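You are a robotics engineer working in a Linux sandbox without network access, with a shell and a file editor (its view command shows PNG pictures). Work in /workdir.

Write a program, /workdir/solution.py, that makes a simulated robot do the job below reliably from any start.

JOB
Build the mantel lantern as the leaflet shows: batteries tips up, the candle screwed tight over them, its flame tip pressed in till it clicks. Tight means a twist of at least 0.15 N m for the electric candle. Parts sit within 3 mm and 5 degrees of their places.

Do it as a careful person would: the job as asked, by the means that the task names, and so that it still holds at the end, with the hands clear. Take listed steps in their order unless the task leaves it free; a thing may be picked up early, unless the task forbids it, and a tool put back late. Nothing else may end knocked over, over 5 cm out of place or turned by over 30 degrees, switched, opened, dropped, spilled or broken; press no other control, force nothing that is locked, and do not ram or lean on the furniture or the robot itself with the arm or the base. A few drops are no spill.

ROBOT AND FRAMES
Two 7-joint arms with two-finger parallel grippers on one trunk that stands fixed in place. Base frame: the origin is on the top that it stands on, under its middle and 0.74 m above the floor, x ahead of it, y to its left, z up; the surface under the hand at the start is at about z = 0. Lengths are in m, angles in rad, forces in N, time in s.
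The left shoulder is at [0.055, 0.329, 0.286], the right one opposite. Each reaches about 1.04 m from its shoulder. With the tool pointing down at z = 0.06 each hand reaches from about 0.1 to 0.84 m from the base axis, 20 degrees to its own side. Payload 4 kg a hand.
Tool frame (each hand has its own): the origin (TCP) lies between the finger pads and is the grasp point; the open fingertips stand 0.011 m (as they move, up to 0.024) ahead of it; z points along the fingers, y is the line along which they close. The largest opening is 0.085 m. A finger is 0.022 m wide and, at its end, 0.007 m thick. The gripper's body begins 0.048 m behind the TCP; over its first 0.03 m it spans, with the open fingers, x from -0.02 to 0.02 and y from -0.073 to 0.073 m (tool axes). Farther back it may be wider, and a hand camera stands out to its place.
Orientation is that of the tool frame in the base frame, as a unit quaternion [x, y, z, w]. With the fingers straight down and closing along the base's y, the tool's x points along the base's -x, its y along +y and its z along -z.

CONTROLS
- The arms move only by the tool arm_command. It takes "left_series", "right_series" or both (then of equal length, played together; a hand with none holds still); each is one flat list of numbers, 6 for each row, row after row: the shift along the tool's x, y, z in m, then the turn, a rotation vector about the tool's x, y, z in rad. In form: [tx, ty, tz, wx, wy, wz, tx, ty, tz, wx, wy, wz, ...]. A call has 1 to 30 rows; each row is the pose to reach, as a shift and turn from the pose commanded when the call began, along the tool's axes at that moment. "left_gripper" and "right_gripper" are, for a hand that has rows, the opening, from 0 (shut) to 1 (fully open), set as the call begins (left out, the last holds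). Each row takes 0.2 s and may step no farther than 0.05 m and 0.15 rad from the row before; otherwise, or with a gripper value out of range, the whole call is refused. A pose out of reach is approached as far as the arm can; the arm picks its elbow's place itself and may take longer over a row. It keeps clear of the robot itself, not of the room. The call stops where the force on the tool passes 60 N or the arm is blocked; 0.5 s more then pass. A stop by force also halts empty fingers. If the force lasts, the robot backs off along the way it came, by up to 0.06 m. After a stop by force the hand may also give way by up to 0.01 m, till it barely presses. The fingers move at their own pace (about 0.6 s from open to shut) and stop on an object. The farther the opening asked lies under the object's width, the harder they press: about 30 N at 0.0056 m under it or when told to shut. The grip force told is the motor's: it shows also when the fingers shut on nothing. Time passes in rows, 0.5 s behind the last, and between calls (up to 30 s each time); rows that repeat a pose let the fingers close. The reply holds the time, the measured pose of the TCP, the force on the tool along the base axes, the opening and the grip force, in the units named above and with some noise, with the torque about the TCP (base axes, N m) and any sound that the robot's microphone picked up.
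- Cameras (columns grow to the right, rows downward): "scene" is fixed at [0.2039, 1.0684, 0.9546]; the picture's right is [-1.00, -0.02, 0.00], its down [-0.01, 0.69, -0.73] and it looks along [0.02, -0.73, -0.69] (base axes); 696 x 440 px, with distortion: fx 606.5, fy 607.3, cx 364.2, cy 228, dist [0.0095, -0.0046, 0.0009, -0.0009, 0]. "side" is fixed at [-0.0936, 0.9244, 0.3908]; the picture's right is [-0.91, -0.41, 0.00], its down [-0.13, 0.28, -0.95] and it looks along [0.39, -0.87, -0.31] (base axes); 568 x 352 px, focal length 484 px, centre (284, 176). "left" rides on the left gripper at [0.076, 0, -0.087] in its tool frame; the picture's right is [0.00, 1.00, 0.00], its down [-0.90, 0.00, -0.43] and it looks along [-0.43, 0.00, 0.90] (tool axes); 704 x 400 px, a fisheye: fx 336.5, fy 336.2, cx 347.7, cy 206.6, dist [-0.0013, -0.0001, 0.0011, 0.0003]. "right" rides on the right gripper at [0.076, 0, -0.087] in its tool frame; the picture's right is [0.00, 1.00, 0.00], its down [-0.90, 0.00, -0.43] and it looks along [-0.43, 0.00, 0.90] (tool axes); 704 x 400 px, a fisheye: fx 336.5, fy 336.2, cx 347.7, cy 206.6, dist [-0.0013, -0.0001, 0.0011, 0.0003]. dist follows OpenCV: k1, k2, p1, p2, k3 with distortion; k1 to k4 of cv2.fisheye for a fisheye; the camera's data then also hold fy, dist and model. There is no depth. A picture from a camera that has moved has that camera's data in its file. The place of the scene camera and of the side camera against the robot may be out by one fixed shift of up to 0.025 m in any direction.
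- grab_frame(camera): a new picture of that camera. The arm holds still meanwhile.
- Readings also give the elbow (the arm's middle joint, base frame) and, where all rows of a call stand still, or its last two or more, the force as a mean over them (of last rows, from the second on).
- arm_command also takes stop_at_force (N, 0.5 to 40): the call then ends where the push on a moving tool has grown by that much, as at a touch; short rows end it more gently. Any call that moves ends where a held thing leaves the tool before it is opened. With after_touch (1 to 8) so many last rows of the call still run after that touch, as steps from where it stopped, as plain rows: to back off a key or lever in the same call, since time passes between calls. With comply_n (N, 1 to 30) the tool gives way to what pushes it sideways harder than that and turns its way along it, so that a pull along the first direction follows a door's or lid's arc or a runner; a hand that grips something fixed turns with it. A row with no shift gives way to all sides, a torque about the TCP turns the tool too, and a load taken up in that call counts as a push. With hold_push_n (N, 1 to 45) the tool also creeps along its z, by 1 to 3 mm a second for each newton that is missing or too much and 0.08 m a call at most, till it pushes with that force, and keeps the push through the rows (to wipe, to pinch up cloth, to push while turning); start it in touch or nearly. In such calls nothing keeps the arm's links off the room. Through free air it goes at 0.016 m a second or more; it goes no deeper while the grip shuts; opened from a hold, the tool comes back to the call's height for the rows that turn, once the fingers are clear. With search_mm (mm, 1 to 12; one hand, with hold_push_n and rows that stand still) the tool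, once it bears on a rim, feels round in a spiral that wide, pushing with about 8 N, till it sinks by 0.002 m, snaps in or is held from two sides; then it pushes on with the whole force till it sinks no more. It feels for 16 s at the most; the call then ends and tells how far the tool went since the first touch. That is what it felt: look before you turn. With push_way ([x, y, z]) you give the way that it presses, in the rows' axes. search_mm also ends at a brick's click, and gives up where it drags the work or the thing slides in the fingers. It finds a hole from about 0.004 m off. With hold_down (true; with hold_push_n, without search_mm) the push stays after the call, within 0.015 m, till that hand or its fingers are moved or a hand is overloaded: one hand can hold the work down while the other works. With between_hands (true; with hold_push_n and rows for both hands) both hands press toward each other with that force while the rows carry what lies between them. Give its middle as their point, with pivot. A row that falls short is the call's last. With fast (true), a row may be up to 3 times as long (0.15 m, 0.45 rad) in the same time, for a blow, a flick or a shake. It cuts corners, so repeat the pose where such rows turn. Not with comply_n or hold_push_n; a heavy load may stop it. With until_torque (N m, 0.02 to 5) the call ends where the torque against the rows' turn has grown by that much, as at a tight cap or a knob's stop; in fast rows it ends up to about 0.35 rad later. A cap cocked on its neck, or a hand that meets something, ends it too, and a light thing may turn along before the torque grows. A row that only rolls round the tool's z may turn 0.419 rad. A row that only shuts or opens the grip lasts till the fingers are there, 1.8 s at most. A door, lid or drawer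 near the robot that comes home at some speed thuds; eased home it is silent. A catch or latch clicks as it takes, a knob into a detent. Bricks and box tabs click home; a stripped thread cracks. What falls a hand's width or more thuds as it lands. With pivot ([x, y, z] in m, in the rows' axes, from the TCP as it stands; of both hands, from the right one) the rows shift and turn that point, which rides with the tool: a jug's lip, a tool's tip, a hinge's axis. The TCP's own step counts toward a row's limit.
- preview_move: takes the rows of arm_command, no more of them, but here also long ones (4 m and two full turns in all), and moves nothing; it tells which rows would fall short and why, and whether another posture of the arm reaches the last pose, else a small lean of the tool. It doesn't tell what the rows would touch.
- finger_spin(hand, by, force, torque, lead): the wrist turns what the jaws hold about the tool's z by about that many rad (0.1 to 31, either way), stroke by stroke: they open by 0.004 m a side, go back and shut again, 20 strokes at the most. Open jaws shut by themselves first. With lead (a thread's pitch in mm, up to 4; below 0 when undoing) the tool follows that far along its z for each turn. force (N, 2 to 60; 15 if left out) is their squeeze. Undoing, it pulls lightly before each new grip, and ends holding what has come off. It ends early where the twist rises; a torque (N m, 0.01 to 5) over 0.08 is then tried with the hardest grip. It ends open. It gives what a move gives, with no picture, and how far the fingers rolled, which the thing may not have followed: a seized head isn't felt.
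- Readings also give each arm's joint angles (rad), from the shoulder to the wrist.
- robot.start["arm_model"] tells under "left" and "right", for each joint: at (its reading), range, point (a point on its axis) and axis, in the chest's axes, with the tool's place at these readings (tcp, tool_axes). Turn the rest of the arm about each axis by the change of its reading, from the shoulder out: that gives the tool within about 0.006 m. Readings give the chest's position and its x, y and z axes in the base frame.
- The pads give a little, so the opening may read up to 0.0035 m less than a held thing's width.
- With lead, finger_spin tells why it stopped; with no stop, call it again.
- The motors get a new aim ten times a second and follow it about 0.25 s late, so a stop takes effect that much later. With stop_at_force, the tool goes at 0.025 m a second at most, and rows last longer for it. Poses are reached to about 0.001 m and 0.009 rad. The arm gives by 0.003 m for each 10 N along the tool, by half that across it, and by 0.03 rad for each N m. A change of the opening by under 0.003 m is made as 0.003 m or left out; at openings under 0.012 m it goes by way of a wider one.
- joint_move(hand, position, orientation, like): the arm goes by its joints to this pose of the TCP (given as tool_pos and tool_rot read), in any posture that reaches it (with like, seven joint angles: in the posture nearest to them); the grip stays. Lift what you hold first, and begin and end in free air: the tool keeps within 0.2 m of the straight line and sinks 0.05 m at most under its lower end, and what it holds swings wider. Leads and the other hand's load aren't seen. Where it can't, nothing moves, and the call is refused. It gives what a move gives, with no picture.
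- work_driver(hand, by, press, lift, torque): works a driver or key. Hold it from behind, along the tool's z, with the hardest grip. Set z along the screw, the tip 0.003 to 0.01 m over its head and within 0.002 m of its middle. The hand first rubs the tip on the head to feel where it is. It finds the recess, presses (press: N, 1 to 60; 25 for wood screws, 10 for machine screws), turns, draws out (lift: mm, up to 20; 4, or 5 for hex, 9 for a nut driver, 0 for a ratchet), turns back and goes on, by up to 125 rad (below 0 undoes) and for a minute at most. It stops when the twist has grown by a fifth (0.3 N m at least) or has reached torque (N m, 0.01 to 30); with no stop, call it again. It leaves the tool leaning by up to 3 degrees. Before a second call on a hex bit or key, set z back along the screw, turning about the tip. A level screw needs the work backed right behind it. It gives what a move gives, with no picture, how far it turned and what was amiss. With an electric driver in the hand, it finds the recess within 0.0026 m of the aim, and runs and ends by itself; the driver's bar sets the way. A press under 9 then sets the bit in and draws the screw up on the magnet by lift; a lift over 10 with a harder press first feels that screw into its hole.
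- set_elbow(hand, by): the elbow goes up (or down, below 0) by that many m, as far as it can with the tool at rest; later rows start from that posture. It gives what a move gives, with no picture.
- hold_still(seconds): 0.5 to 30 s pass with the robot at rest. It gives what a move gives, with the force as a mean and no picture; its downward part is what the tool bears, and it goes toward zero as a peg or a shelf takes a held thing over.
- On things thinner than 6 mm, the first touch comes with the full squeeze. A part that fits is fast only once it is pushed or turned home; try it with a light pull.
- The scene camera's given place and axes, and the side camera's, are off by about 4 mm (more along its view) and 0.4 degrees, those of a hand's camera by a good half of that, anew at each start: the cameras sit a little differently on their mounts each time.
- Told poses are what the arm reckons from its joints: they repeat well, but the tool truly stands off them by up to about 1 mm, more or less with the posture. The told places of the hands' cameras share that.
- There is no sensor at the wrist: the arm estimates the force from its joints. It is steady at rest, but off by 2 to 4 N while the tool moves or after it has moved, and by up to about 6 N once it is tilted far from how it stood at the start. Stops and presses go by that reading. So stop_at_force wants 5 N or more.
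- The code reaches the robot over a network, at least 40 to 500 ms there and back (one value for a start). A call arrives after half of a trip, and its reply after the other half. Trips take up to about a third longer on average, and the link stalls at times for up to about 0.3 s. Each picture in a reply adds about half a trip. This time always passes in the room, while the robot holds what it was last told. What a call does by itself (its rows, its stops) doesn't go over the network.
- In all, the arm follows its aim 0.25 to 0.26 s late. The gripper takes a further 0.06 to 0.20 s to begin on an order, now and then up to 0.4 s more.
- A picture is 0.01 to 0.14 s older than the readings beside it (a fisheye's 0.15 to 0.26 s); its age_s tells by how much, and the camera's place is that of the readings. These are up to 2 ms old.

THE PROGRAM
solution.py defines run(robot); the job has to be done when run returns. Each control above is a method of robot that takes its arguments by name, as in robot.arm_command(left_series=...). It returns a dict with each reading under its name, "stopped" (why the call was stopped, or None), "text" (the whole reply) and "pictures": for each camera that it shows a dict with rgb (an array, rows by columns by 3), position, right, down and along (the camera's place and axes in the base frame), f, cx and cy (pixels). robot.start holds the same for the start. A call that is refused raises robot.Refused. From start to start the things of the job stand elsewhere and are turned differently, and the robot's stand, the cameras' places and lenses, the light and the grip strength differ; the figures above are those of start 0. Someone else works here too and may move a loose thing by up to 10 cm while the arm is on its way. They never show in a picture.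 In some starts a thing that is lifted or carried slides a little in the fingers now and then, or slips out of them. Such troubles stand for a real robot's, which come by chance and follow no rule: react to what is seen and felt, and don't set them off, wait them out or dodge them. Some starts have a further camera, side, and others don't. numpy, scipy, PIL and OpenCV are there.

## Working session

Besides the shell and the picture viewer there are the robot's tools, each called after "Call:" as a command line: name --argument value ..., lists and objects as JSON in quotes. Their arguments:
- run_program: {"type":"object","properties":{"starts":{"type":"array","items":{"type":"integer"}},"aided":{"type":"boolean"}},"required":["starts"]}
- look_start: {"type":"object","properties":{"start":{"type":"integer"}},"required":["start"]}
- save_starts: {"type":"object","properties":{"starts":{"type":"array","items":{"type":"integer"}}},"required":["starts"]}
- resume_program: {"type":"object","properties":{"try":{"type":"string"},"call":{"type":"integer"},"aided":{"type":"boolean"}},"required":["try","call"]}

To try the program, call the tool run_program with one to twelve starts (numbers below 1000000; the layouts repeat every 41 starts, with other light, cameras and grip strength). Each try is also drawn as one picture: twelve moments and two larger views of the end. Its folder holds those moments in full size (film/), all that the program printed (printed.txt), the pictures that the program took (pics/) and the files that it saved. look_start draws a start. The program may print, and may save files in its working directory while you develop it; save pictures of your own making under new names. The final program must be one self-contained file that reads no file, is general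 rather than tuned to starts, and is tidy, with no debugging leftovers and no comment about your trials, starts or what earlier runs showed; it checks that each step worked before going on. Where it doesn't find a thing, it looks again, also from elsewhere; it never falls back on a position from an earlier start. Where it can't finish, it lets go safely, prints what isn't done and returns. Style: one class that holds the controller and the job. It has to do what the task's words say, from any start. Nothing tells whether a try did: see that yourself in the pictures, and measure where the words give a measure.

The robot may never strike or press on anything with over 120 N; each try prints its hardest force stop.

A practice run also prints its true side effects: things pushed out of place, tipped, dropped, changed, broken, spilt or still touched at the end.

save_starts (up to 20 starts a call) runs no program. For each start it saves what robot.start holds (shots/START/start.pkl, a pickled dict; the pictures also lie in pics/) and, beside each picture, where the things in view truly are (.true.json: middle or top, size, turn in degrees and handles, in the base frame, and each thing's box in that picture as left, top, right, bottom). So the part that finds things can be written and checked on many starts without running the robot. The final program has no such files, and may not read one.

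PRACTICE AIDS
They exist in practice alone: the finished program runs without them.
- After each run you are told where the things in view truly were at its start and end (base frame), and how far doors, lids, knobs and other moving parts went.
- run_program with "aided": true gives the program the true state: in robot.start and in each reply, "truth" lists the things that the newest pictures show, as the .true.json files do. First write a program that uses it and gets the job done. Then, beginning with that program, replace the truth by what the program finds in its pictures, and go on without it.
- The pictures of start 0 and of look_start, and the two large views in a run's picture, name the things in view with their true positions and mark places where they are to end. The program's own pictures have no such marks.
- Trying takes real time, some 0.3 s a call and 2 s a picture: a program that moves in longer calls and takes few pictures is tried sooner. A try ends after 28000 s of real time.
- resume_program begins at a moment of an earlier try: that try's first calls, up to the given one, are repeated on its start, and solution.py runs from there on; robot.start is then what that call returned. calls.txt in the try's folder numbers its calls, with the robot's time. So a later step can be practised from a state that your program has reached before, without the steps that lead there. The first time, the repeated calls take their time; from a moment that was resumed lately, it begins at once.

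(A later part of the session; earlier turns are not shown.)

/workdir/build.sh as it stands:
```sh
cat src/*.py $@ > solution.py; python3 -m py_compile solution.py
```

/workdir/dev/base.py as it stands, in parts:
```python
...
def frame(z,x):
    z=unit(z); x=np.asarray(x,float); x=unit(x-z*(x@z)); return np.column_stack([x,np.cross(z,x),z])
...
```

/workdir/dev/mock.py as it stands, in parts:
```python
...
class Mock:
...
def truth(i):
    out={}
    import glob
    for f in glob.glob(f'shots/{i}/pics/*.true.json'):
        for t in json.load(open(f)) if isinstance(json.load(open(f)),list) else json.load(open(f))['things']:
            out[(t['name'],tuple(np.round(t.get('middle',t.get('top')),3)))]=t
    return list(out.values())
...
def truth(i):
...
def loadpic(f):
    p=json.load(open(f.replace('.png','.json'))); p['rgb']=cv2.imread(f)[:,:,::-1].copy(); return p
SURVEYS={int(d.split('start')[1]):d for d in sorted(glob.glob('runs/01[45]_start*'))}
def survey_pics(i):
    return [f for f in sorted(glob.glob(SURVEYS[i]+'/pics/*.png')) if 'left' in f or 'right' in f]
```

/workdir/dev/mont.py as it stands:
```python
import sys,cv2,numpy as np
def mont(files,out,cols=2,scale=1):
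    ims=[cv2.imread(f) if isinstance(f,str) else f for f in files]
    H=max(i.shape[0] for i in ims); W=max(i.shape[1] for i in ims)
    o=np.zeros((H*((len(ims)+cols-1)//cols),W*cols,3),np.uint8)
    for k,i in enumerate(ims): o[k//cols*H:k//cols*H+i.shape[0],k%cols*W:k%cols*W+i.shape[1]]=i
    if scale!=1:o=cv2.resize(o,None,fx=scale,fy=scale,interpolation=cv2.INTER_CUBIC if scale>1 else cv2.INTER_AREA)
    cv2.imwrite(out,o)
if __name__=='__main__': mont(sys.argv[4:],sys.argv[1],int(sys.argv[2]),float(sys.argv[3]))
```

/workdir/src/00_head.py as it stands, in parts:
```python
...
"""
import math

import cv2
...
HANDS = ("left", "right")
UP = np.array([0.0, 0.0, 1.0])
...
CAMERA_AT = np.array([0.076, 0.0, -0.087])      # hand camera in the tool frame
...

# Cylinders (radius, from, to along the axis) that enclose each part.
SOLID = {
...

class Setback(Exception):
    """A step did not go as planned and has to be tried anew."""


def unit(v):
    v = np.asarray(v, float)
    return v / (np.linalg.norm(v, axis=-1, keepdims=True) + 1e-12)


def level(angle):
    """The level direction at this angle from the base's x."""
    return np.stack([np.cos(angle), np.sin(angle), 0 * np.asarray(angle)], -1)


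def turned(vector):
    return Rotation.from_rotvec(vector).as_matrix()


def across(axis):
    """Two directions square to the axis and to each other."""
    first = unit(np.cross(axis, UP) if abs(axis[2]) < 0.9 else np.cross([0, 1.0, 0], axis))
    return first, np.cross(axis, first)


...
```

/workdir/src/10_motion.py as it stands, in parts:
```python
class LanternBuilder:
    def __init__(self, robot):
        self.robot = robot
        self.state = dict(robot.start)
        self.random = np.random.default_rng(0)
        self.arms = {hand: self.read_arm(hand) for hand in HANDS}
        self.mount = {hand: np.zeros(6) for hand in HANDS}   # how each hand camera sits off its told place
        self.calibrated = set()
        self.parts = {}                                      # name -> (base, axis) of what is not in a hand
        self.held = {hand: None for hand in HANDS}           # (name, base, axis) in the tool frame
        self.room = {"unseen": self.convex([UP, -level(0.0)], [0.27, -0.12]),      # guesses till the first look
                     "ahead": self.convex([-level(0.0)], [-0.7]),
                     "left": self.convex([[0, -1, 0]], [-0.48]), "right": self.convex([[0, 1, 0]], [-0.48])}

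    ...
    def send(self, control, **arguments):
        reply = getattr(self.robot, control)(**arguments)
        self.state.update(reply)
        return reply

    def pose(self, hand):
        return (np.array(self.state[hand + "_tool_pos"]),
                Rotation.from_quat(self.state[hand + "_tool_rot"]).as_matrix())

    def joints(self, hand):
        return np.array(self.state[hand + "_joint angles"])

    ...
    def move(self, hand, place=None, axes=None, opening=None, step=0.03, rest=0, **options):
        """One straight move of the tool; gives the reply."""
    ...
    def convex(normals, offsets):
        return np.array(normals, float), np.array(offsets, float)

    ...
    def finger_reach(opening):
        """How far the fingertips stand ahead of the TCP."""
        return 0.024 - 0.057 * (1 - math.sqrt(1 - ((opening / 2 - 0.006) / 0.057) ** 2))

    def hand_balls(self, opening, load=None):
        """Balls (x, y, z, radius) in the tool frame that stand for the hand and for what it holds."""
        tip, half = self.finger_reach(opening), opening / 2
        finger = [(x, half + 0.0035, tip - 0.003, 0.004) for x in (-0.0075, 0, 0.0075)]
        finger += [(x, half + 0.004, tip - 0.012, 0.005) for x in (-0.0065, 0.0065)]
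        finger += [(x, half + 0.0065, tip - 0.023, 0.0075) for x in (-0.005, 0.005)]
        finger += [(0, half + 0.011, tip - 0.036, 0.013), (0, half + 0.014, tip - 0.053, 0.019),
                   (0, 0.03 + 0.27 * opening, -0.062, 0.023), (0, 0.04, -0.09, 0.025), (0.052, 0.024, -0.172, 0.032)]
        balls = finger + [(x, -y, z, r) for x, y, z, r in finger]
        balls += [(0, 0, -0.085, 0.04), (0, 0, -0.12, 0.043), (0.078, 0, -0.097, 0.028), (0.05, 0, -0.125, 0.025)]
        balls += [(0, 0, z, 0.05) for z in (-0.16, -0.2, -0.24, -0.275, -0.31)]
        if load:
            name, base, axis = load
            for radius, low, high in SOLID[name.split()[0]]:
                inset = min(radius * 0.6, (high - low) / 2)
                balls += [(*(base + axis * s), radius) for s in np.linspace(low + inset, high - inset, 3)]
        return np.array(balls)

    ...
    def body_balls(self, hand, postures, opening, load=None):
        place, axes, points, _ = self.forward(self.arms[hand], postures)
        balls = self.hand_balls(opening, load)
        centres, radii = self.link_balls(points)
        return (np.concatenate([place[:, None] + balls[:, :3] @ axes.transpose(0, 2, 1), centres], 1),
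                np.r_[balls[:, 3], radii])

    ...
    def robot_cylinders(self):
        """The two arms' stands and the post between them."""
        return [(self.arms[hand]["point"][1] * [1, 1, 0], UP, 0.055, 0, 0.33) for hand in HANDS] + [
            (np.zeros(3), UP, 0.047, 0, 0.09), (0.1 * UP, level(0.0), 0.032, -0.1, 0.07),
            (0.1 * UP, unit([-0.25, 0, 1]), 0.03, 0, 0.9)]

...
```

View /workdir/v/a.png

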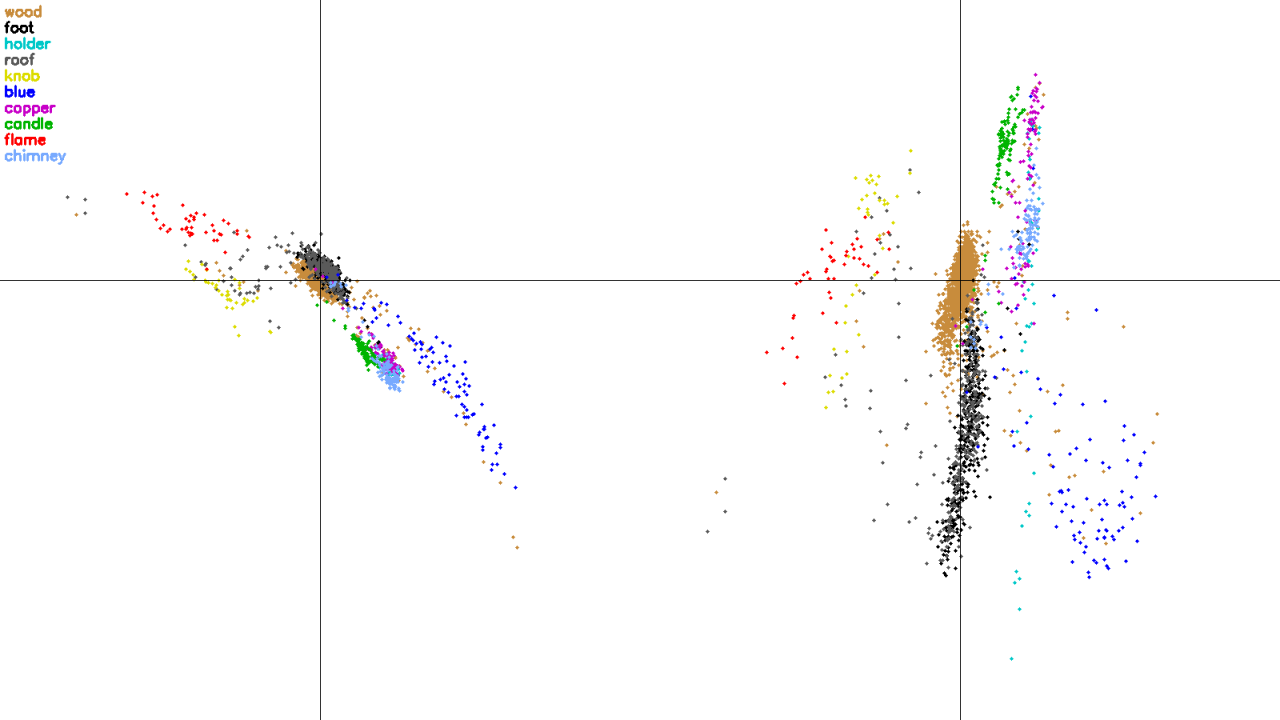

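```bash
cd /workdir && cat dev/m1.py | cut -c1-220 | head -60; cat runs/015_start0/pics/008_*.json; ls runs/00[3-9]*/pics runs/01[0-2]*/pics | grep -v json | grep -v 000_ | tr '\n' ' '
```

```text
import sys; sys.path.insert(0,'dev')
from vis import *
pics=[load(f'runs/003_start4/pics/{n}_left.png') for n in('007','012','017','022','031','036','041')]+[load('runs/004_start4/pics/015_left.png')]
for i,p in enumerate(pics): p['i']=i
Z=np.array([0,0,1.])
def model(x,p,vis):
    cal=x[:6]; c=np.array([x[6],x[7],0])+x[21+3*p['i']:24+3*p['i']]; g=x[9:]
    prof=[(0,0),(.056,0),(.056,g[0]),(g[1],g[2]),(g[1],g[3]),(g[4],g[3]),(g[5],g[10]),(g[5],g[11]),(g[6],g[11]),(g[6],g[9]),(0,g[9])]
    eye=cam(p,cal)[0]; P,T,ok=contour(prof,c,Z,eye,[1,2,3,4,5,6,8,9])
    for s in(1,-1):
        Q,U,k=contour([(g[7],g[9])],c+s*g[8]*np.array([np.cos(x[8]),np.sin(x[8]),0]),Z,eye,n=24,sides=False); P=np.vstack([P,Q]);T=np.vstack([T,U]);ok=np.r_[ok,k]
    if vis: ok&=visible(prof,c,Z,P,eye)
    return P,T,ok,cal
x0=np.r_[.0013,.0016,-.0013,0,0,.003,.4486,-.012,np.radians(-99),.010,.036,.018,.029,.0335,.0305,.0178,.0074,.0087,.05,.024,.018,np.tile([0,0,.001],8)]
pr=np.r_[[.002]*3,[.005]*3,.01,.01,1,[.003]*9,.0001,.002,.002,[.001]*24]
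x=fit(model,x0,pics,pr,(3,2,1.5,1.5,1,1),show='v/a.png'); print(x[:6]*1000,x[6:9],x[9:21]*1000); print(x[21:].reshape(-1,3)*1000)
CAL=x[:6].copy()
def L(r,n): return load(f'runs/00{r}_start4/pics/{n}_left.png')
def part(name,pics,c,az,g0,proff,rings=None,ranges=(5,3,2,1.5,1.5,1),gp=.002):
    for i,p in enumerate(pics): p['i']=i
    n=len(g0)
    def model(x,p,vis):
        a=Z if az is None else np.array([np.cos(x[3]),np.sin(x[3]),x[4]]); cc=x[:3]+x[5+n+3*p['i']:8+n+3*p['i']]
        prof=proff(x[5:5+n]); eye=cam(p,CAL)[0]; P,T,ok=contour(prof,cc,a,eye,rings,n=32)
        if vis: ok&=visible(prof,cc,a,P,eye)
        return P,T,ok,CAL
    x0=np.r_[c,az or 0,0,g0,np.zeros(3*len(pics))]; pr=np.r_[.005,.005,.001,.1,.01,[gp]*n,[.0006]*(3*len(pics))]
    x=fit(model,x0,pics,pr,ranges,show=f'v/{name}.png'); print(name,x[:5],x[5:5+n]*1000)
part('roof',[L(3,'022'),L(3,'027'),L(3,'031'),L(3,'041')],[.284,.025,.001],None,[.008,.010,.005,.030,.036,.010,.036],
  lambda g:[(0,0),(.025,0),(.025,g[0]),(g[6],g[0]),(g[6],g[1]),(g[2],g[3]),(g[2],g[4]),(g[5],g[4]),(g[5],.049),(g[5]-.001,.05),(0,.05)],[4,7,8])
part('bat',[L(3,'017'),L(3,'007'),L(3,'031'),L(4,'015')],[.553,-.031,.001],None,[.007,.035,.049],lambda g:[(0,0),(g[0],0),(g[0],g[1]),(g[0],g[2]),(0,g[2])])
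a=np.radians(77); d=np.array([np.cos(a),np.sin(a),0])
part('can',[L(4,'022'),L(4,'027'),L(4,'032'),L(3,'041'),L(3,'046')],np.array([.574,.276,.024])-.038*d,a,[.023,.076,.019,.0045],
  lambda g:[(0,.06),(g[2],.06),(g[2],0),(g[0],0),(g[0],g[1]),(g[3],g[1]),(g[3],.065),(0,.065)],[2,3,4,5])
a=np.radians(-94); d=np.array([np.cos(a),np.sin(a),0])
part('tip',[L(4,'010'),L(3,'036'),L(3,'031'),L(3,'007')],np.array([.629,-.043,.008])-.0225*d,a,[.004,.011,.006,.007,.0065,.004,.045],
  lambda g:[(0,0),(g[0],0),(g[0],g[1]),(g[2],g[1]),(g[3],.02),(g[4],.028),(g[5],.037),(0.0005,g[6]),(0,g[6])],[1,3],(4,3,2,1.5,1))
part('ch',[L(4,'037'),L(4,'042')],[.061,.168,0.001],None,[.0295,.0265,.135],lambda g:[(g[1],0),(g[0],0),(g[0],g[2]),(g[1],g[2])],[1,2,3],(3,2,1.5,1))
from mont import mont
mont(['v/a.png']+[f'v/{n}.png' for n in('roof','bat','can','tip','ch')],'v/b.png',1)
im=cv2.imread('v/b.png'); cv2.imwrite('v/b.png',im[:,:1650])
{"position": [0.3413, -0.1521, 0.4559], "right": [0.6374, 0.7705, -0.0024], "down": [0.6971, -0.5753, 0.4281], "along": [0.3284, -0.2745, -0.9037], "f": 336.5, "cx": 347.7, "cy": 206.6, "fy": 336.2, "dist": [-0.0013, -0.0001, 0.0011, 0.0003], "model": "fisheye", "age_s": 0.21}runs/003_start4/pics: 007_left.png 012_left.png 017_left.png 022_left.png 027_left.png 031_left.png 036_left.png 041_left.png 046_left.png 051_left.png 056_left.png  runs/004_start4/pics: 010_left.png 015_left.png 022_left.png 027_left.png 032_left.png 037_left.png 042_left.png  runs/005_start0/pics: 006_left.png 008_left.png 012_left.png 016_left.png 018_left.png 022_left.png 027_left.png 029_left.png 033_left.png 036_left.png 041_left.png 044_left.png  runs/006_start0/pics:  runs/007_start6/pics: 036_left.png 040_left.png  runs/008_start6/pics: 006_left.png 012_left.png 019_left.png 020_scene.png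 021_side.png 023_left.png 027_left.png 032_left.png  runs/009_start6/pics: 038_left.png 041_left.png  runs/011_start6/pics: 047_left.png 055_left.png 
```

```bash
cd /workdir && python3 - <<'E'
s=open('src/00_head.py').read()
a=s.index('# Cylinders (radius'); b=s.index('class Setback')
s=s[:a]+'''# Each part's section (radius, height along its axis), and the corners of it that show as edges.
SECTION = {kind: (np.array(corners) / 1000, edges) for kind, (corners, edges) in {
    "foot": ([(0, 0), (56, 0), (56, 10), (36, 18.5), (36, 28), (33.4, 28), (30.4, 25), (30.4, 18), (17.8, 18),
              (17.8, 49.5), (0, 49.5)], (1, 2, 3, 4, 5, 8, 9)),
    "battery": ([(0, 0), (7, 0), (7, 35), (7, 49), (0, 49)], (1, 2, 3)),
    "candle": ([(0, 60), (18.5, 60), (18.5, 0), (23, 0), (23, 76), (4.6, 76), (4, 65), (0, 65)], (2, 3, 4, 5)),
    "flame": ([(0, 0), (3.8, 0), (3.8, 12), (6.8, 12), (7.2, 20), (6.5, 28), (4, 37), (0.5, 45), (0, 45)], (1, 3)),
    "chimney": ([(26, 0), (29.3, 0), (29.3, 135), (26, 135)], (1, 2, 3)),
    "roof": ([(0, 0), (25, 0), (25, 10), (36, 10), (36, 12.7), (5, 30), (5, 35), (11, 35), (11, 49), (10, 50),
              (0, 50)], (4, 7, 8)),
}.items()}
LENGTH = {"foot": 0.05, "battery": 0.05, "candle": 0.076, "flame": 0.045, "chimney": 0.135, "roof": 0.05}
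# Cylinders (radius, from, to along the axis) that stand for each part as an obstacle.
SOLID = {
    "foot": [(0.056, 0, 0.012), (0.047, 0, 0.017), (0.036, 0, 0.028), (0.018, 0, 0.05)],
    "battery": [(0.007, 0, 0.05)],
    "candle": [(0.023, 0, 0.076)],
    "flame": [(0.004, 0, 0.045), (0.007, 0.012, 0.034)],
    "chimney": [(0.0295, 0, 0.135)],
    "roof": [(0.025, 0, 0.025), (0.036, 0.01, 0.018), (0.011, 0, 0.05)],
}
# Colours, told against the table's wood; "free" is space through which some view sees that wood.
FREE, WOOD, DARK, HOLE, PALE, CREAM, BLUE, ORANGE, BRASS, BOARD = range(10)
# What each part looks like: a colour with the rings (radius, height) that have it.
LOOKS = {
    "foot": [(DARK, [(0.048, 0.012)]), (PALE, [(0.016, 0.047)]), (WOOD, [(0.07, 0)]), (DARK, [(0.033, 0.026)])],
    "battery": [(BLUE, [(0, 0.008), (0, 0.022)]), (PALE, [(0, 0.045)]), (FREE, [(0.018, 0.012), (0.018, 0.04)])],
    "candle": [(CREAM, [(0.017, 0.012), (0.017, 0.038), (0.017, 0.066)]),
               (FREE, [(0.031, 0.01), (0.031, 0.066), (0.012, -0.01), (0.012, 0.086)])],
    "flame": [(ORANGE, [(0, 0.018), (0, 0.026), (0, 0.033)]), (PALE, [(0, 0.005)]), (FREE, [(0.015, 0.022)])],
    "chimney": [(PALE, [(0.022, 0.015)]), (PALE, [(0.022, 0.07)]), (PALE, [(0.024, 0.128)]),
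                (FREE, [(0.04, 0.01), (0.04, 0.07), (0.04, 0.13)])],
    "roof": [(DARK, [(0.028, 0.015)]), (BRASS, [(0.005, 0.045)]), (WOOD, [(0.05, 0)])],
}


'''+s[b:]
s=s.replace('''def across(axis):''','''def ramp(value, none, full):
    return np.clip((value - none) / (full - none), 0, 1)


def kind_of(name):
    return name.split()[0]


def across(axis):''')
open('src/00_head.py','w').write(s)
s=open('src/10_motion.py').read()
s=s.replace("SOLID[name.split()[0]]","SOLID[kind_of(name)]")
s=s.replace("        self.calibrated = set()\n","        self.calibrated = set()\n        self.rays = {}\n")
open('src/10_motion.py','w').write(s)
E
cat > src/20_pictures.py <<'E'

    # ------------------------------------------------------------------ pictures

    def look(self, hand):
        """A new view through a hand's camera."""
        self.move(hand, rest=1)
        return self.read_picture(hand, self.send("grab_frame", camera=hand)["pictures"][hand])

    def read_picture(self, hand, picture):
        axes = Rotation.from_matrix(np.column_stack([picture["right"], picture["down"], picture["along"]])).as_matrix()
        rgb = picture["rgb"].astype(np.float32)
        view = {"hand": hand, "eye": np.array(picture["position"], float), "axes": axes, "tool": self.pose(hand),
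                "focal": np.array([picture["f"], picture["fy"]]), "centre": np.array([picture["cx"], picture["cy"]]),
                "bend": np.r_[picture["dist"][::-1], 1], "image": cv2.GaussianBlur(np.sqrt(rgb * 255), (0, 0), 0.7)}
        if hand not in self.rays:
            flat = (np.dstack(np.indices(rgb.shape[:2])[::-1]) - view["centre"]) / view["focal"]
            angle = bent = np.linalg.norm(flat, axis=2, keepdims=True)
            for _ in range(5):
                angle = bent / np.polyval(view["bend"], angle ** 2)
            self.rays[hand] = np.dstack([unit(flat) * np.sin(angle), np.cos(angle)]).astype(np.float32)
        logs = np.log(cv2.GaussianBlur(rgb, (0, 0), 0.8) + 4)
        tones = np.dstack([logs.mean(2), logs[..., 0] - logs[..., 1], logs[..., 2] - logs[..., 1]])
        view["clear"] = self.clear_of_robot(view, tones[..., 0])
        wood = view["clear"] & (tones[..., 1] > 0.1) & (tones[..., 2] < -0.22) & (tones[..., 0] > 3.9)
        if wood.mean() > 0.08 or hand not in self.wood:
            self.wood[hand] = np.median(tones[wood], axis=0) if wood.any() else np.array([4.8, 0.23, -0.34])
        view["light"] = tones[..., 0] - self.wood[hand][0]
        view["colours"] = self.colours(*(tones - self.wood[hand]).transpose(2, 0, 1))
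        return view

    @staticmethod
    def colours(light, red, blue):
        """How well each pixel fits each colour, from its log ratios to the wood."""
        brown = ramp(np.abs(blue), 0.16, 0.1) * ramp(red, -0.12, -0.07)
        bleached = ramp(blue, 0.1, 0.16) * ramp(red, -0.06, -0.12) * ramp(blue, 0.48, 0.38)
        layers = {FREE: brown * ramp(light, -1.1, -0.8), WOOD: brown * ramp(light, -0.4, -0.2),
                  DARK: brown * ramp(light, -0.12, -0.35), HOLE: ramp(light, -0.5, -1.0),
                  PALE: bleached * ramp(blue, 0.12, 0.22) * ramp(light, -0.5, -0.25),
                  CREAM: bleached * ramp(blue, 0.3, 0.23) * ramp(light, -0.1, 0.25),
                  BLUE: ramp(blue, 0.25, 0.45) * ramp(light, 0, -0.3),
                  ORANGE: ramp(blue, -0.15, -0.35) * ramp(red, 0.03, 0.09),
                  BRASS: ramp(blue, -0.13, -0.28) * ramp(red, 0.12, 0.06), BOARD: bleached}
        return np.dstack([layers[k] for k in sorted(layers)]).astype(np.float16)

    def camera(self, view, mount=None):
        mount = self.mount[view["hand"]] if mount is None else mount
        return view["eye"] + view["axes"] @ mount[:3], view["axes"] @ turned(mount[3:])

    def project(self, view, points, mount=None):
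        eye, axes = self.camera(view, mount)
        local = (points - eye) @ axes
        out = np.hypot(local[..., :1], local[..., 1:2]) + 1e-12
        angle = np.arctan2(out, local[..., 2:])
        return view["centre"] + view["focal"] * local[..., :2] * (angle * np.polyval(view["bend"], angle ** 2) / out)

    def pixels(self, view, points):
        """Row and column of each point in a view, and whether the view shows that pixel."""
        spots = np.rint(self.project(view, points)).astype(int)
        inside = np.clip(spots, 3, np.array(view["clear"].shape[::-1]) - 4)
        index = inside[..., 1], inside[..., 0]
        return index, (spots == inside).all(-1) & view["clear"][index]

    def covered(self, view, centres, radii):
        """The pixels that these balls cover."""
        eye, axes = self.camera(view)
        local = (centres - eye) @ axes
        distance = np.linalg.norm(local, axis=1)
        cover = np.zeros(view["image"].shape[:2], bool)
        for way, far, radius in zip(unit(local).astype(np.float32), distance, radii):
            if far > 1.05 * radius and way[2] > -0.2:
                cover |= self.rays[view["hand"]] @ way > math.sqrt(1 - (radius / far) ** 2)
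        return cover

    def clear_of_robot(self, view, light):
        """The pixels within the lens's circle that show no part of the robot."""
        hand, other = view["hand"], HANDS[view["hand"] == "left"]
        place, axes = view["tool"]
        opening = self.opening(hand)
        tip, half = self.finger_reach(opening), opening / 2
        centres, radii = (list(a) for a in self.body_balls(other, self.joints(other)[None], self.opening(other)))
        centres = list(centres[0])
        for base, axis, radius, low, high in self.robot_cylinders():
            line = base + np.arange(low + 0.01, high, 0.025)[:, None] * axis
            centres, radii = centres + list(line), radii + [radius - 0.003] * len(line)
        hidden = self.covered(view, np.array(centres), radii).astype(np.uint8)
        for sign in (-1, 1):
            corners = [(x, sign * (half + y), tip - z) for x in (-0.012, 0.012)
                       for y, z in ((-0.001, -0.001), (0.009, -0.001), (-0.001, 0.04), (0.022, 0.04))]
            outline = self.project(view, place + np.array(corners) @ axes.T)
            cv2.fillConvexPoly(hidden, cv2.convexHull(np.rint(outline).astype(np.int32)), 1)
        black = (light < 3.65) & (self.rays[hand][..., 1] > 0.12)
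        count, labels = cv2.connectedComponents(cv2.morphologyEx(black.astype(np.uint8), cv2.MORPH_OPEN, np.ones((5, 5))))
        fingers = np.isin(labels, labels[-1][labels[-1] > 0]) & (np.abs(self.rays[hand][..., 0]) > 0.085)
        hidden |= cv2.dilate(fingers.astype(np.uint8), np.ones((9, 9)))
        return (hidden == 0) & (self.rays[hand][..., 2] > 0.5)

    def cover_convex(self, view, solid):
        """Takes the pixels that show a convex solid out of a view."""
        eye, axes = self.camera(view)
        normals, offsets = solid
        slope = self.rays[view["hand"]] @ (normals @ axes).T.astype(np.float32)
        with np.errstate(divide="ignore", invalid="ignore"):
            far = (offsets - normals @ eye).astype(np.float32) / slope
        view["clear"] &= np.where(slope < 0, far, 0).max(2) > np.where(slope > 0, far, 9).min(2)

    # ------------------------------------------------------------------ finding things

    def evidence(self, views, points):
        """The colours that the views agree on at these points; a point in no view has a little of each."""
        total, weight = np.zeros(points.shape[:-1] + (BOARD + 1,), np.float32), np.zeros(points.shape[:-1])
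        free = np.zeros(points.shape[:-1])
        for view in views:
            index, shown = self.pixels(view, points)
            colours = view["colours"][index].astype(np.float32)
            share = shown / ((points - view["eye"]) ** 2).sum(-1)
            total += colours * share[..., None]
            weight += share
            free = np.maximum(free, colours[..., FREE] * shown)
        mean = total / (weight[..., None] + 1e-9)
        mean[..., FREE] = free
        mean[weight == 0] = 0.12
        return mean

    def match(self, views, pattern, angles, centre, span, step):
        """Scores a pattern of coloured points over a grid on the table; gives places, best scores and best angles."""
        rim = int(max(np.hypot(*points[:, :2].T).max() for _, points in pattern) / step) + 2
        size = 2 * int(span / step) + 1
        line = (np.arange(size + 2 * rim) - rim - size // 2) * step
        grid = np.dstack(np.meshgrid(centre[0] + line, centre[1] + line, indexing="ij"))
        layers = {}
        for height in {round(z, 3) for _, points in pattern for z in points[:, 2]}:
            colours = self.evidence(views, np.dstack([grid, np.full(grid.shape[:2], height)]))
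            layers.update({(height, colour): colours[..., colour].copy() for colour, _ in pattern})
        best, best_angle = np.zeros((size, size)), np.zeros((size, size))
        for angle in angles:
            score = 1.0
            for colour, points in pattern:
                cells = np.rint(points @ turned(angle * UP)[:2].T / step).astype(int) + rim
                score = score * (0.01 + sum(layers[round(z, 3), colour][i:i + size, j:j + size]
                                            for (i, j), z in zip(cells, points[:, 2])) / len(points))
            best_angle[score > best] = angle
            best = np.maximum(best, score)
        return grid[rim:-rim, rim:-rim], best ** (1 / len(pattern)), best_angle

    @staticmethod
    def pattern_of(kind, base, axis):
        """A part's coloured points; of a part that lies, only those level with its axis."""
        first, second = across(axis)
        angles = np.arange(8) * math.pi / 4 if abs(axis[2]) > 0.7 else np.array([0, math.pi])
        ring = np.outer(np.cos(angles), first) + np.outer(np.sin(angles), second)
        return [(colour, np.vstack([base + height * axis + radius * ring[:len(ring) if radius else 1]
                                    for radius, height in rings])) for colour, rings in LOOKS[kind]]

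    def likeness(self, views, name, pose):
        """From 0 to 1, how well the views' colours agree with a part at this pose."""
        shares = [0.01 + self.evidence(views, points)[:, colour].mean()
                  for colour, points in self.pattern_of(kind_of(name), *pose)]
        return np.prod(shares) ** (1 / len(shares))

    def candidates(self, views, kind, centre, span, step):
        """The likeliest poses of a kind of part on the table, as (score, base, axis), the best first."""
        length, found = LENGTH[kind], []
        rests = [] if kind == "flame" else [(np.zeros(3), UP)]
        if kind == "battery":
            rests.append((length * UP, -UP))
        if kind not in ("foot", "roof"):
            rests.append((np.array([-length / 2, 0, SECTION[kind][0][:, 0].max()]), level(0.0)))
        for base, axis in rests:
            angles = [0.0] if axis[2] else np.radians(np.arange(0, 360, 10))
            places, scores, angles = self.match(views, self.pattern_of(kind, base, axis), angles, centre, span, step)
            scores = cv2.GaussianBlur(scores, (0, 0), 0.7) * self.on_table(places)
            for _ in range(3):
                top = np.unravel_index(scores.argmax(), scores.shape)
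                turn = turned(angles[top] * UP)
                found.append((scores[top], np.r_[places[top], 0] + turn @ base, turn @ axis))
                scores[np.linalg.norm(places - places[top], axis=2) < 0.4 * length] = 0
        return sorted(found, key=lambda item: -item[0])

    def on_table(self, places):
        points = np.dstack([places, np.full(places.shape[:2], 0.03)])
        return np.all([(points @ normals.T - offsets).max(-1) > 0.003
                       for name, (normals, offsets) in self.room.items() if name != "block"], axis=0)

    def box(self, place, angle, faces):
        """A convex solid from its faces (normal, offset) in its own frame."""
        normals = np.array([normal for normal, _ in faces], float) @ turned(angle * UP).T
        return normals, np.array([offset for _, offset in faces]) + normals[:, :2] @ place

    def best_match(self, views, pattern, centre, span, step):
        """A pattern's place and angle, first roughly and then finely."""
        angles = np.radians(np.arange(0, 360, 6))
        for _ in range(2):
            places, scores, best = self.match(views, pattern, angles, centre, span, step)
            top = np.unravel_index(scores.argmax(), scores.shape)
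            centre, angles, span, step = places[top], best[top] + np.radians(np.arange(-6, 6.1, 1.5)), 2 * step, step / 2
        return scores[top], centre, best[top]

    def find_leaflet(self, views):
        """Enters the leaflet as an obstacle and gives the way from its face to its back."""
        def face(xs, zs, ahead):
            return np.array([(x, -0.0965 + 0.51 * z - ahead, z) for x in xs for z in zs])

        width, heights = np.linspace(-0.195, 0.195, 7), (0.015, 0.07, 0.14, 0.22)
        pattern = [(PALE, face(width, heights, -0.005)), (FREE, face(width, heights[:2], 0.015)),
                   (FREE, face(width, heights[2:], 0.015))]
        for end in (-1, 1):
            pattern += [(FREE, face([end * 0.225], heights[:3], 0)), (PALE, face([end * 0.2], heights[:3], 0))]
        score, place, angle = self.best_match(views, pattern, (0.45, 0), 0.5, 0.01)
        if score < 0.4:
            return None
        self.room["leaflet"] = self.box(place, angle, [((1, 0, 0), 0.218), ((-1, 0, 0), 0.218), ((0, 0, 1), 0.272),
                                                       ((0, 1, 0), 0.1), ((0, -0.891, 0.454), 0.093), ((0, 0, -1), 0)])
        return level(angle + math.pi / 2)

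    def find_boards(self, views, back):
        """Enters the boards round the table as obstacles; behind the leaflet stands the room's wall."""
        line = np.arange(-1.5, 1.5, 0.01)
        grid = np.dstack(np.meshgrid(line, line, indexing="ij"))
        free, board = (self.evidence(views, np.dstack([grid, np.full(grid.shape[:2], z)]))[..., colour]
                       for z, colour in ((0, FREE), (0.06, BOARD)))
        free, board = (ramp(layer, 0.3, 0.8) for layer in (free, board))
        lengths = []
        for degrees in range(360):
            spin = cv2.getRotationMatrix2D((150, 150), -degrees, 1)
            near, far = (cv2.warpAffine(layer, spin, layer.shape) for layer in (free, board))
            edge = (near[154:-4] + near[155:-3]) / 2 * (1 - near[157:-1]) * (far[157:-1] + far[158:]) / 2
            lengths.append(0.01 * edge.sum(1))
        lengths = np.array(lengths)
        first = lengths.max(1).reshape(4, 90).sum(0).argmax()
        for degrees in range(first, 360, 90):
            way, offset = level(math.radians(degrees)), 0.06 + 0.01 * lengths[degrees].argmax()
            if back is not None and way @ back > 0.7 and lengths[degrees].max() > 0.1:
                self.room["wall"] = self.convex([-way], [-offset - 0.02])
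            if lengths[degrees].max() > 0.15:
                self.room[f"board {degrees // 90}"] = self.convex([-way, UP], [-offset, 0.17])

    def find_block(self, views, centre, span):
        """Enters the parts block, known by its three holes, as an obstacle."""
        holes = [np.array([[x, 0, 0.018]]) for x in (-0.045, 0, 0.05)]
        ring = 0.016 * level(np.arange(6) * math.pi / 3)
        pattern = [(HOLE, hole) for hole in holes[:2]] + [(DARK, holes[2])] + [(WOOD, hole + ring) for hole in holes]
        score, place, angle = self.best_match(views, pattern, centre, span, 0.004)
        if score > 0.4:
            self.room["block"] = self.box(place, angle, [((1, 0, 0), 0.076), ((-1, 0, 0), 0.076), ((0, 1, 0), 0.026),
                                                         ((0, -1, 0), 0.026), ((0, 0, 1), 0.019)])
        return score, place, angle
E
sed -i 's/        self.rays = {}/        self.rays, self.wood = {}, {}/' src/10_motion.py
cat >> dev/mock.py <<'E'
def view_of(b,f,opening=None):
    "offline view from a saved hand picture"
    from solution import CAMERA_AT
    p=loadpic(f); h='left' if 'left' in f.split('/')[-1] else 'right'
    A=Rotation.from_matrix(np.column_stack([p['right'],p['down'],p['along']])).as_matrix()
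    M=np.array([[0,-.902,-.4317],[1,0,0],[0,-.4317,.902]]); R=Rotation.from_matrix(A@M.T).as_matrix()
    b.state[h+'_tool_pos']=p['position']-R@CAMERA_AT; b.state[h+'_tool_rot']=Rotation.from_matrix(R).as_quat()
    if opening is not None: b.state[h+'_grip_width']=opening
    return b.read_picture(h,p)
def survey_views(i):
    from solution import LanternBuilder
    r=Mock(i); b=r.b=LanternBuilder(r); F=survey_pics(i)
    V=[view_of(b,f) for f in F[:2]]
    for h in('left','right'): b.state[h+'_joint angles']=[0.6,0.1,0.3,1.5,0,1.5,0]
    return b,V+[view_of(b,f,0.) for f in F[2:]]
E
cat > dev/t3.py <<'E'
from mock import *
from solution import *
from mont import mont
b,V=survey_views(int(sys.argv[1])); b.room={}
back=b.find_leaflet(V)
for v in V: b.cover_convex(v,b.room['leaflet'])
ims=[]
for v in V[:1]+V[3:]:
    im=(v['image']**2/255)[...,::-1].copy(); im[~v['clear']]=im[~v['clear']]*.6+[0,90,0]; ims.append(im.astype(np.uint8))
mont(ims,'v/a.png',3,.8)
E
./build.sh; python3 dev/t3.py 7
```

```text
(no output)
```

View /workdir/v/a.png

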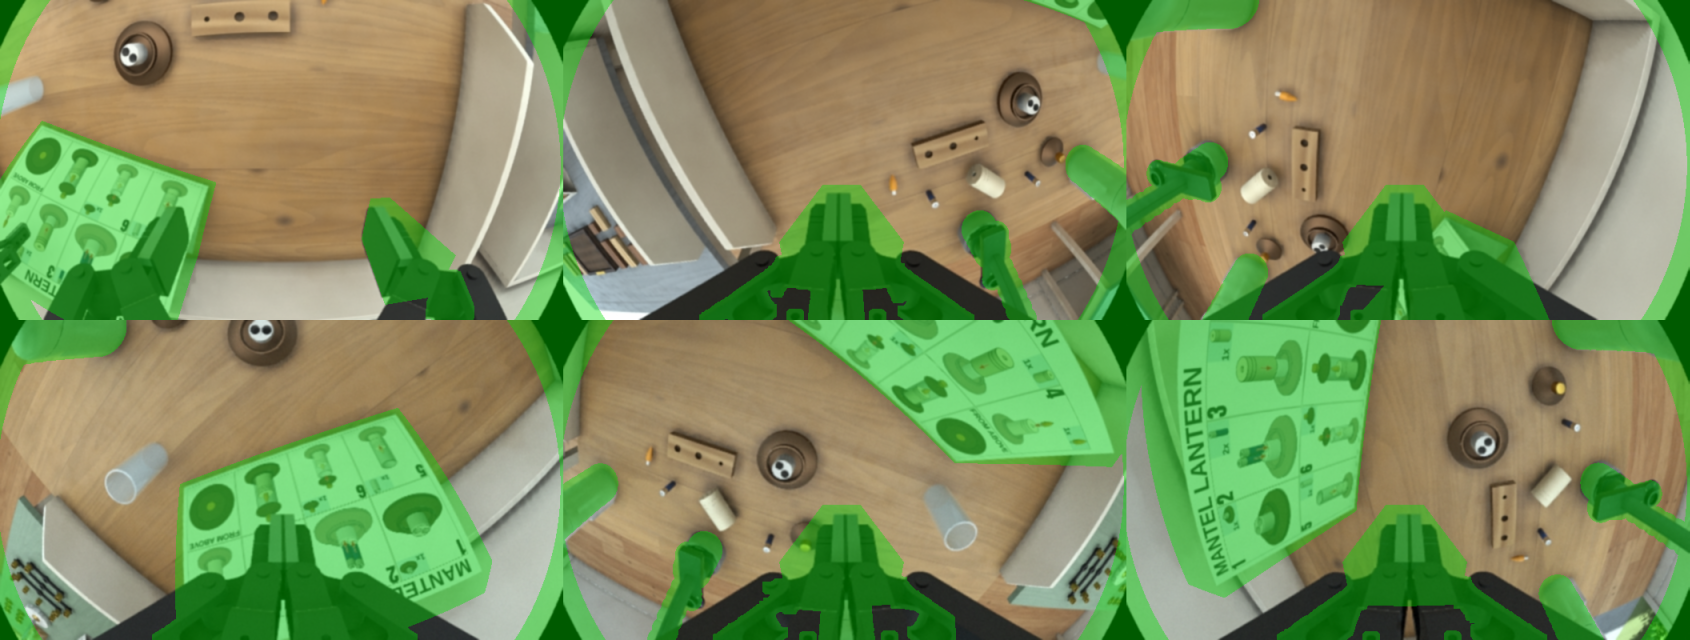

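```bash
cd /workdir && python3 - <<'E'
s=open('src/20_pictures.py').read()
a=s.index('        for sign in (-1, 1):\n            corners'); b=s.index('        return (hidden == 0)')
s=s[:a]+'''        pad = 0.012, [(half - 0.001, tip + 0.001), (half + 0.009, tip + 0.001), (half + 0.016, tip - 0.04), (half, tip - 0.04)]
        links = 0.018, [(half - 0.001, tip - 0.037), (half + 0.029, tip - 0.037), (0.078, -0.06), (0, -0.06), (0, -0.048)]
        for (width, corners), sign in itertools.product((pad, links), (-1, 1)):
            points = np.array([(x, sign * y, z) for x in (-width, width) for y, z in corners])
            points = (points + np.linspace(0, 1, 4)[:, None, None] * (np.roll(points, 1, 0) - points)).reshape(-1, 3)
            outline = self.project(view, place + points @ axes.T)
            cv2.fillConvexPoly(hidden, cv2.convexHull(np.rint(outline).astype(np.int32)), 1)
'''+s[b:]
s=s.replace("self.clear_of_robot(view, tones[..., 0])","self.clear_of_robot(view)").replace("def clear_of_robot(self, view, light)","def clear_of_robot(self, view)")
open('src/20_pictures.py','w').write(s)
s=open('src/00_head.py').read()
s=s.replace("import math\n","import itertools\nimport math\n")
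open('src/00_head.py','w').write(s)
E
cat > dev/t4.py <<'E'
from mock import *
from solution import *
def err(pose,t,L):
    return 1000*np.linalg.norm(pose[0]+pose[1]*L/2-t[0]-t[1]*L/2),np.degrees(np.arccos(np.clip(pose[1]@t[1],-1,1)))
for i in (map(int,sys.argv[1:]) if sys.argv[1:] else sorted(SURVEYS)):
    b,V=survey_views(i); b.room={}; T=truth(i); t=time.time()
    back=b.find_leaflet(V)
    for v in V: b.cover_convex(v,b.room['leaflet'])
    b.find_boards(V,back)
    print(i,'leaf err %.0f'%np.degrees(np.arccos(back@level(T['leaflet'][1]+np.pi/2))),'%.0f'%(1000*(b.room['leaflet'][1][3]-.1-back@T['leaflet'][0])),' '.join(f"{k[0]}{np.degrees(np.arctan2(-n[0,1],-n[0,0])):.0f}@{-o[0]:.2f}" for k,(n,o) in b.room.items() if k!='leaflet'),end=' ')
    s,p,a=b.find_block(V,(.42,0),.52); d=(p-T['block'][0][:2])@turned(T['block'][1]*UP)[:2,:2]
    print('block %.2f'%s,(d*1000).round(),'%.0f'%((np.degrees(a-T['block'][1])+90)%360-90),'t%.0f'%(time.time()-t))
    o='   '
    for k in LENGTH:
        C=b.candidates(V,k,(.42,0),.55,.004); ts=[v for n,v in T.items() if kind_of(n)==k]; o+=k[:3]+' '
        for tt in ts:
            m=[c for c in C if err(c[1:],tt,LENGTH[k])[0]<15+(k=='chimney')*10]; o+='%.2f(%.0f,%.0f) '%(m[0][0],*err(m[0][1:],tt,LENGTH[k])) if m else 'MISS '
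        o+='/%.2f | '%max([c[0] for c in C if all(err(c[1:],tt,LENGTH[k])[0]>30 for tt in ts)]+[0])
    print(o,'t%.0f'%(time.time()-t))
E
./build.sh; python3 dev/t3.py 7; python3 dev/t4.py
```

```text
0 leaf err 44 -64 b0@0.73 w90@0.66 b90@0.64 b180@0.41 b-90@0.54 block 0.73 [-1. -8.] 182 t1
   foo MISS /0.55 | bat 0.68(6,0) MISS /0.55 | can 0.92(7,13) /0.67 | fla 0.80(7,178) /0.59 | chi 0.97(1,0) /0.83 | roo 0.89(3,0) /0.32 |  t6
1 leaf err 2 -2 b0@1.04 b90@0.87 b180@0.13 w-90@0.45 b-90@0.43 block 0.95 [-2. -1.] 2 t1
   foo 0.88(3,0) /0.66 | bat 0.93(2,96) 0.92(2,0) /0.49 | can 0.71(13,157) /0.69 | fla 0.81(5,2) /0.45 | chi 0.86(4,0) /0.77 | roo 0.90(2,0) /0.39 |  t5
2 leaf err 37 -77 w0@0.75 b0@0.73 b90@0.44 b180@0.42 b-90@0.73 block 0.80 [7. 4.] 180 t1
   foo MISS /0.47 | bat 0.83(2,0) 0.67(1,0) /0.36 | can 0.91(6,178) /0.65 | fla 0.87(3,5) /0.42 | chi 0.95(2,0) /0.85 | roo 0.88(3,0) /0.33 |  t6
3 leaf err 2 1 b0@1.03 b90@0.88 b180@0.14 w-90@0.45 b-90@0.43 block 0.86 [-3.  2.] 0 t1
   foo 0.87(1,0) /0.00 | bat 0.81(1,0) 0.83(3,0) /0.46 | can 0.78(14,170) /0.65 | fla 0.72(3,173) /0.42 | chi 0.67(4,0) /0.67 | roo 0.88(1,0) /0.39 |  t6
5 leaf err 23 -78 b0@1.04 w90@0.45 b90@0.43 b180@0.14 b-90@0.91 block 0.82 [3. 0.] 180 t1
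   foo 0.84(1,0) /0.00 | bat 0.73(4,0) 0.81(4,0) /0.51 | can 0.95(10,6) /0.69 | fla 0.79(1,174) /0.42 | chi MISS /0.85 | roo 0.86(3,0) /0.32 |  t5
7 leaf err 0 1 w0@0.75 b0@0.73 b90@0.44 b180@0.42 b-90@0.73 block 0.80 [-1. -2.] 3 t1
   foo 0.85(2,0) /0.00 | bat 0.76(5,0) 0.82(2,0) /0.35 | can 0.83(12,177) /0.73 | fla 0.74(4,84) /0.42 | chi 0.91(3,0) /0.83 | roo 0.88(4,0) /0.32 |  t5
8 leaf err 5 -17 b0@1.04 w90@0.45 b90@0.43 b180@0.13 b-90@0.92 block 0.84 [-1.  0.] 0 t1
   foo 0.86(3,0) /0.00 | bat 0.85(1,0) 0.82(2,0) /0.48 | can MISS /0.66 | fla 0.89(1,8) /0.40 | chi 0.97(2,0) /0.72 | roo 0.83(3,0) /0.36 |  t5
9 leaf err 0 1 b0@1.04 w90@0.45 b90@0.43 b180@0.14 b-90@0.87 block 0.83 [3. 2.] 177 t1
   foo 0.84(0,0) /0.00 | bat 0.82(2,0) 0.69(4,0) /0.52 | can 0.94(1,0) /0.68 | fla 0.79(4,2) /0.48 | chi 0.94(5,0) /0.78 | roo 0.79(0,0) /0.36 |  t5
11 leaf err 2 2 b0@1.03 b90@0.87 b180@0.13 w-90@0.45 b-90@0.43 block 0.77 [ 5. -0.] 180 t1
   foo 0.88(2,0) /0.00 | bat 0.71(1,0) 0.83(1,0) /0.45 | can 0.79(6,6) /0.68 | fla 0.73(3,170) /0.42 | chi 0.95(3,0) /0.78 | roo 0.95(1,0) /0.39 |  t5
14 leaf err 1 4 b0@1.04 b90@0.88 b180@0.13 block 0.71 [1. 0.] 225 t1
   foo 0.88(2,0) /0.00 | bat 0.77(2,0) 0.80(4,0) /0.52 | can 0.96(6,175) /0.69 | fla 0.81(3,6) /0.41 | chi 0.98(3,0) /0.76 | roo 0.87(1,0) /0.35 |  t5
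22 leaf err 168 -72 b0@0.68 b90@0.49 w180@0.45 b180@0.43 b-90@0.69 block 0.78 [-15.  34.] 177 t1
   foo 0.83(2,0) /0.00 | bat 0.67(3,0) 0.68(4,0) /0.31 | can 0.84(3,3) /0.71 | fla 0.74(4,4) /0.42 | chi 0.89(10,0) /0.85 | roo 0.79(3,0) /0.31 |  t5
27 leaf err 129 19 b0@1.03 b90@0.43 w180@0.15 b180@0.13 b-90@0.87 block 0.91 [-1.  0.] 0 t1
   foo 0.52(5,0) /0.48 | bat 0.82(3,0) 0.63(4,0) /0.41 | can 0.96(3,178) /0.72 | fla 0.87(1,4) /0.45 | chi MISS /0.90 | roo MISS /0.33 |  t5
28 leaf err 0 3 w0@0.75 b0@0.73 b90@0.44 b180@0.41 b-90@0.74 block 0.79 [ 5. -2.] 182 t1
   foo 0.81(4,0) /0.00 | bat 0.79(5,0) 0.67(0,0) /0.50 | can MISS /0.67 | fla 0.90(1,90) /0.45 | chi 0.81(6,0) /0.65 | roo 0.90(2,0) /0.33 |  t5
```

View /workdir/v/a.png

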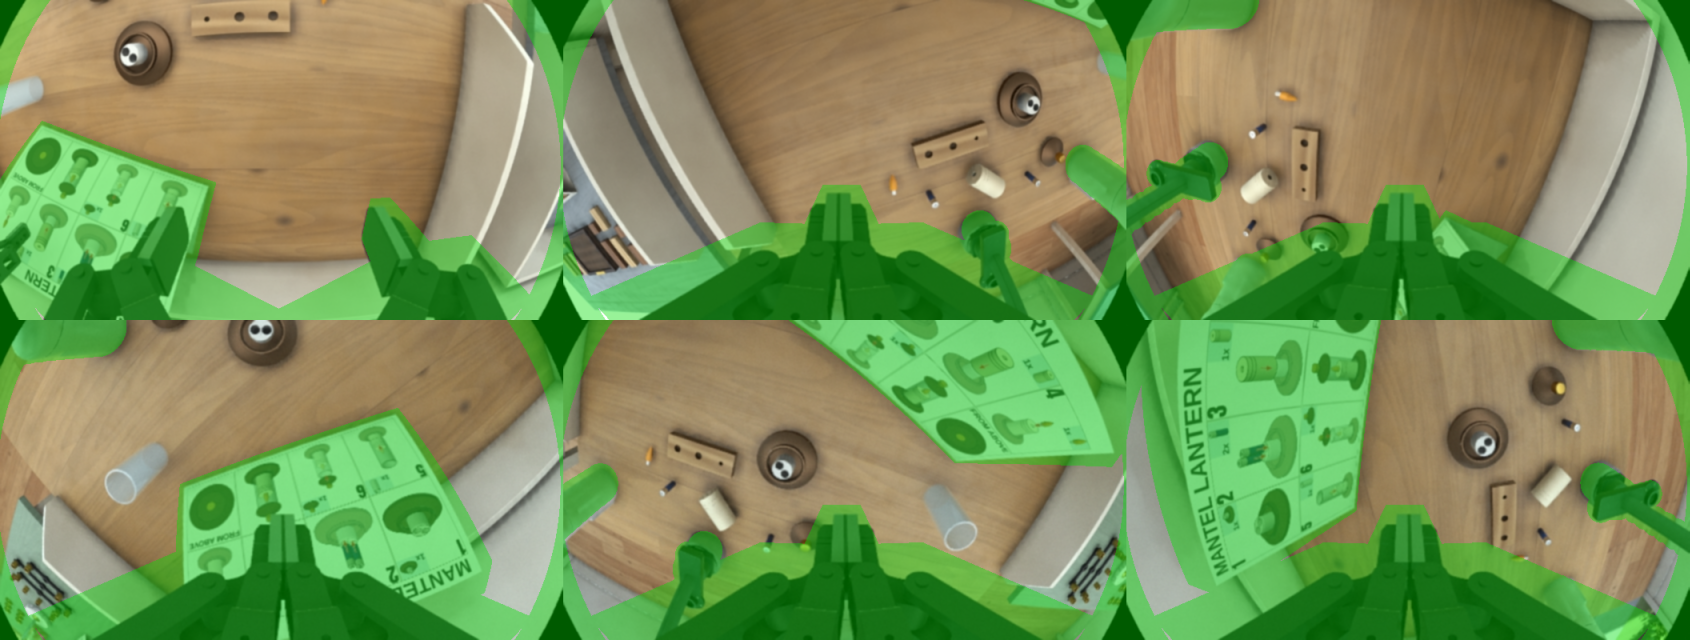

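```bash
cd /workdir && sed -i 's/links = 0.018, \[(half - 0.001, tip - 0.037), (half + 0.029, tip - 0.037), (0.078, -0.06), (0, -0.06), (0, -0.048)\]/links = 0.014, [(half - 0.001, tip - 0.039), (half + 0.028, tip - 0.042), (0.068, -0.066), (0, -0.066), (0, -0.048)]/' src/20_pictures.py && cat > dev/t5.py <<'E'
from mock import *
from solution import *
def face(xs, zs, ahead):
    return np.array([(x, -0.0965 + 0.51 * z - ahead, z) for x in xs for z in zs])
width, heights = np.linspace(-0.195, 0.195, 7), (0.015, 0.07, 0.14, 0.22)
pattern = [(PALE, face(width, heights, -0.005)), (FREE, face(width, heights[:2], 0.015)),(FREE, face(width, heights[2:], 0.015))]
for end in (-1, 1):
    pattern += [(FREE, face([end * 0.225], heights[:3], 0)), (PALE, face([end * 0.2], heights[:3], 0))]
for i in (0,2,5,27,7):
    b,V=survey_views(i); b.room={}; T=truth(i)
    s,p,a=b.best_match(V,pattern,(.45,0),.5,.01)
    for p,a in((p,a),(T['leaflet'][0][:2],T['leaflet'][1])):
        print(i,p,round(a,2),np.array([b.evidence(V,P@turned(a*UP).T+np.r_[p,0])[:,c].mean() for c,P in pattern]).round(2))
b,V=survey_views(0)
from mont import mont
ims=[]
for v in V[2:]:
    c=v['colours'].astype(np.float32); im=np.dstack([c[...,PALE],c[...,FREE]*.6,np.maximum(c[...,CREAM],c[...,DARK]*.6)])*255; im[~v['clear']]*=.3; ims.append(im.astype(np.uint8))
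mont(ims,'v/a.png',3,.7)
E
./build.sh; python3 dev/t5.py
```

```text
0 [ 0.425 -0.03 ] 5.52 [0.51 0.8  0.6  1.   0.54 1.   0.85]
0 [0.486 0.001] -1.54 [0.9  0.71 0.3  1.   0.99 1.   0.93]
2 [ 0.485 -0.26 ] 4.56 [0.47 0.86 0.68 1.   0.53 0.89 0.8 ]
2 [ 0.563 -0.208] -1.54 [0.93 0.74 0.1  1.   1.   1.   0.83]
5 [0.545 0.16 ] 5.73 [0.5  1.   0.65 1.   0.66 1.   0.6 ]
5 [0.552 0.247] -0.16 [0.87 0.64 0.07 1.   1.   1.   0.87]
27 [0.64  0.025] 2.15 [0.28 0.79 0.9  0.67 0.79 0.97 0.99]
27 [0.497 0.281] -0.1 [0.84 0.64 0.18 1.   1.   1.   0.67]
7 [ 0.555 -0.265] 4.37 [0.9  0.6  0.13 1.   1.   1.   1.  ]
7 [ 0.553 -0.268] -1.92 [0.91 0.59 0.27 1.   1.   1.   1.  ]
```

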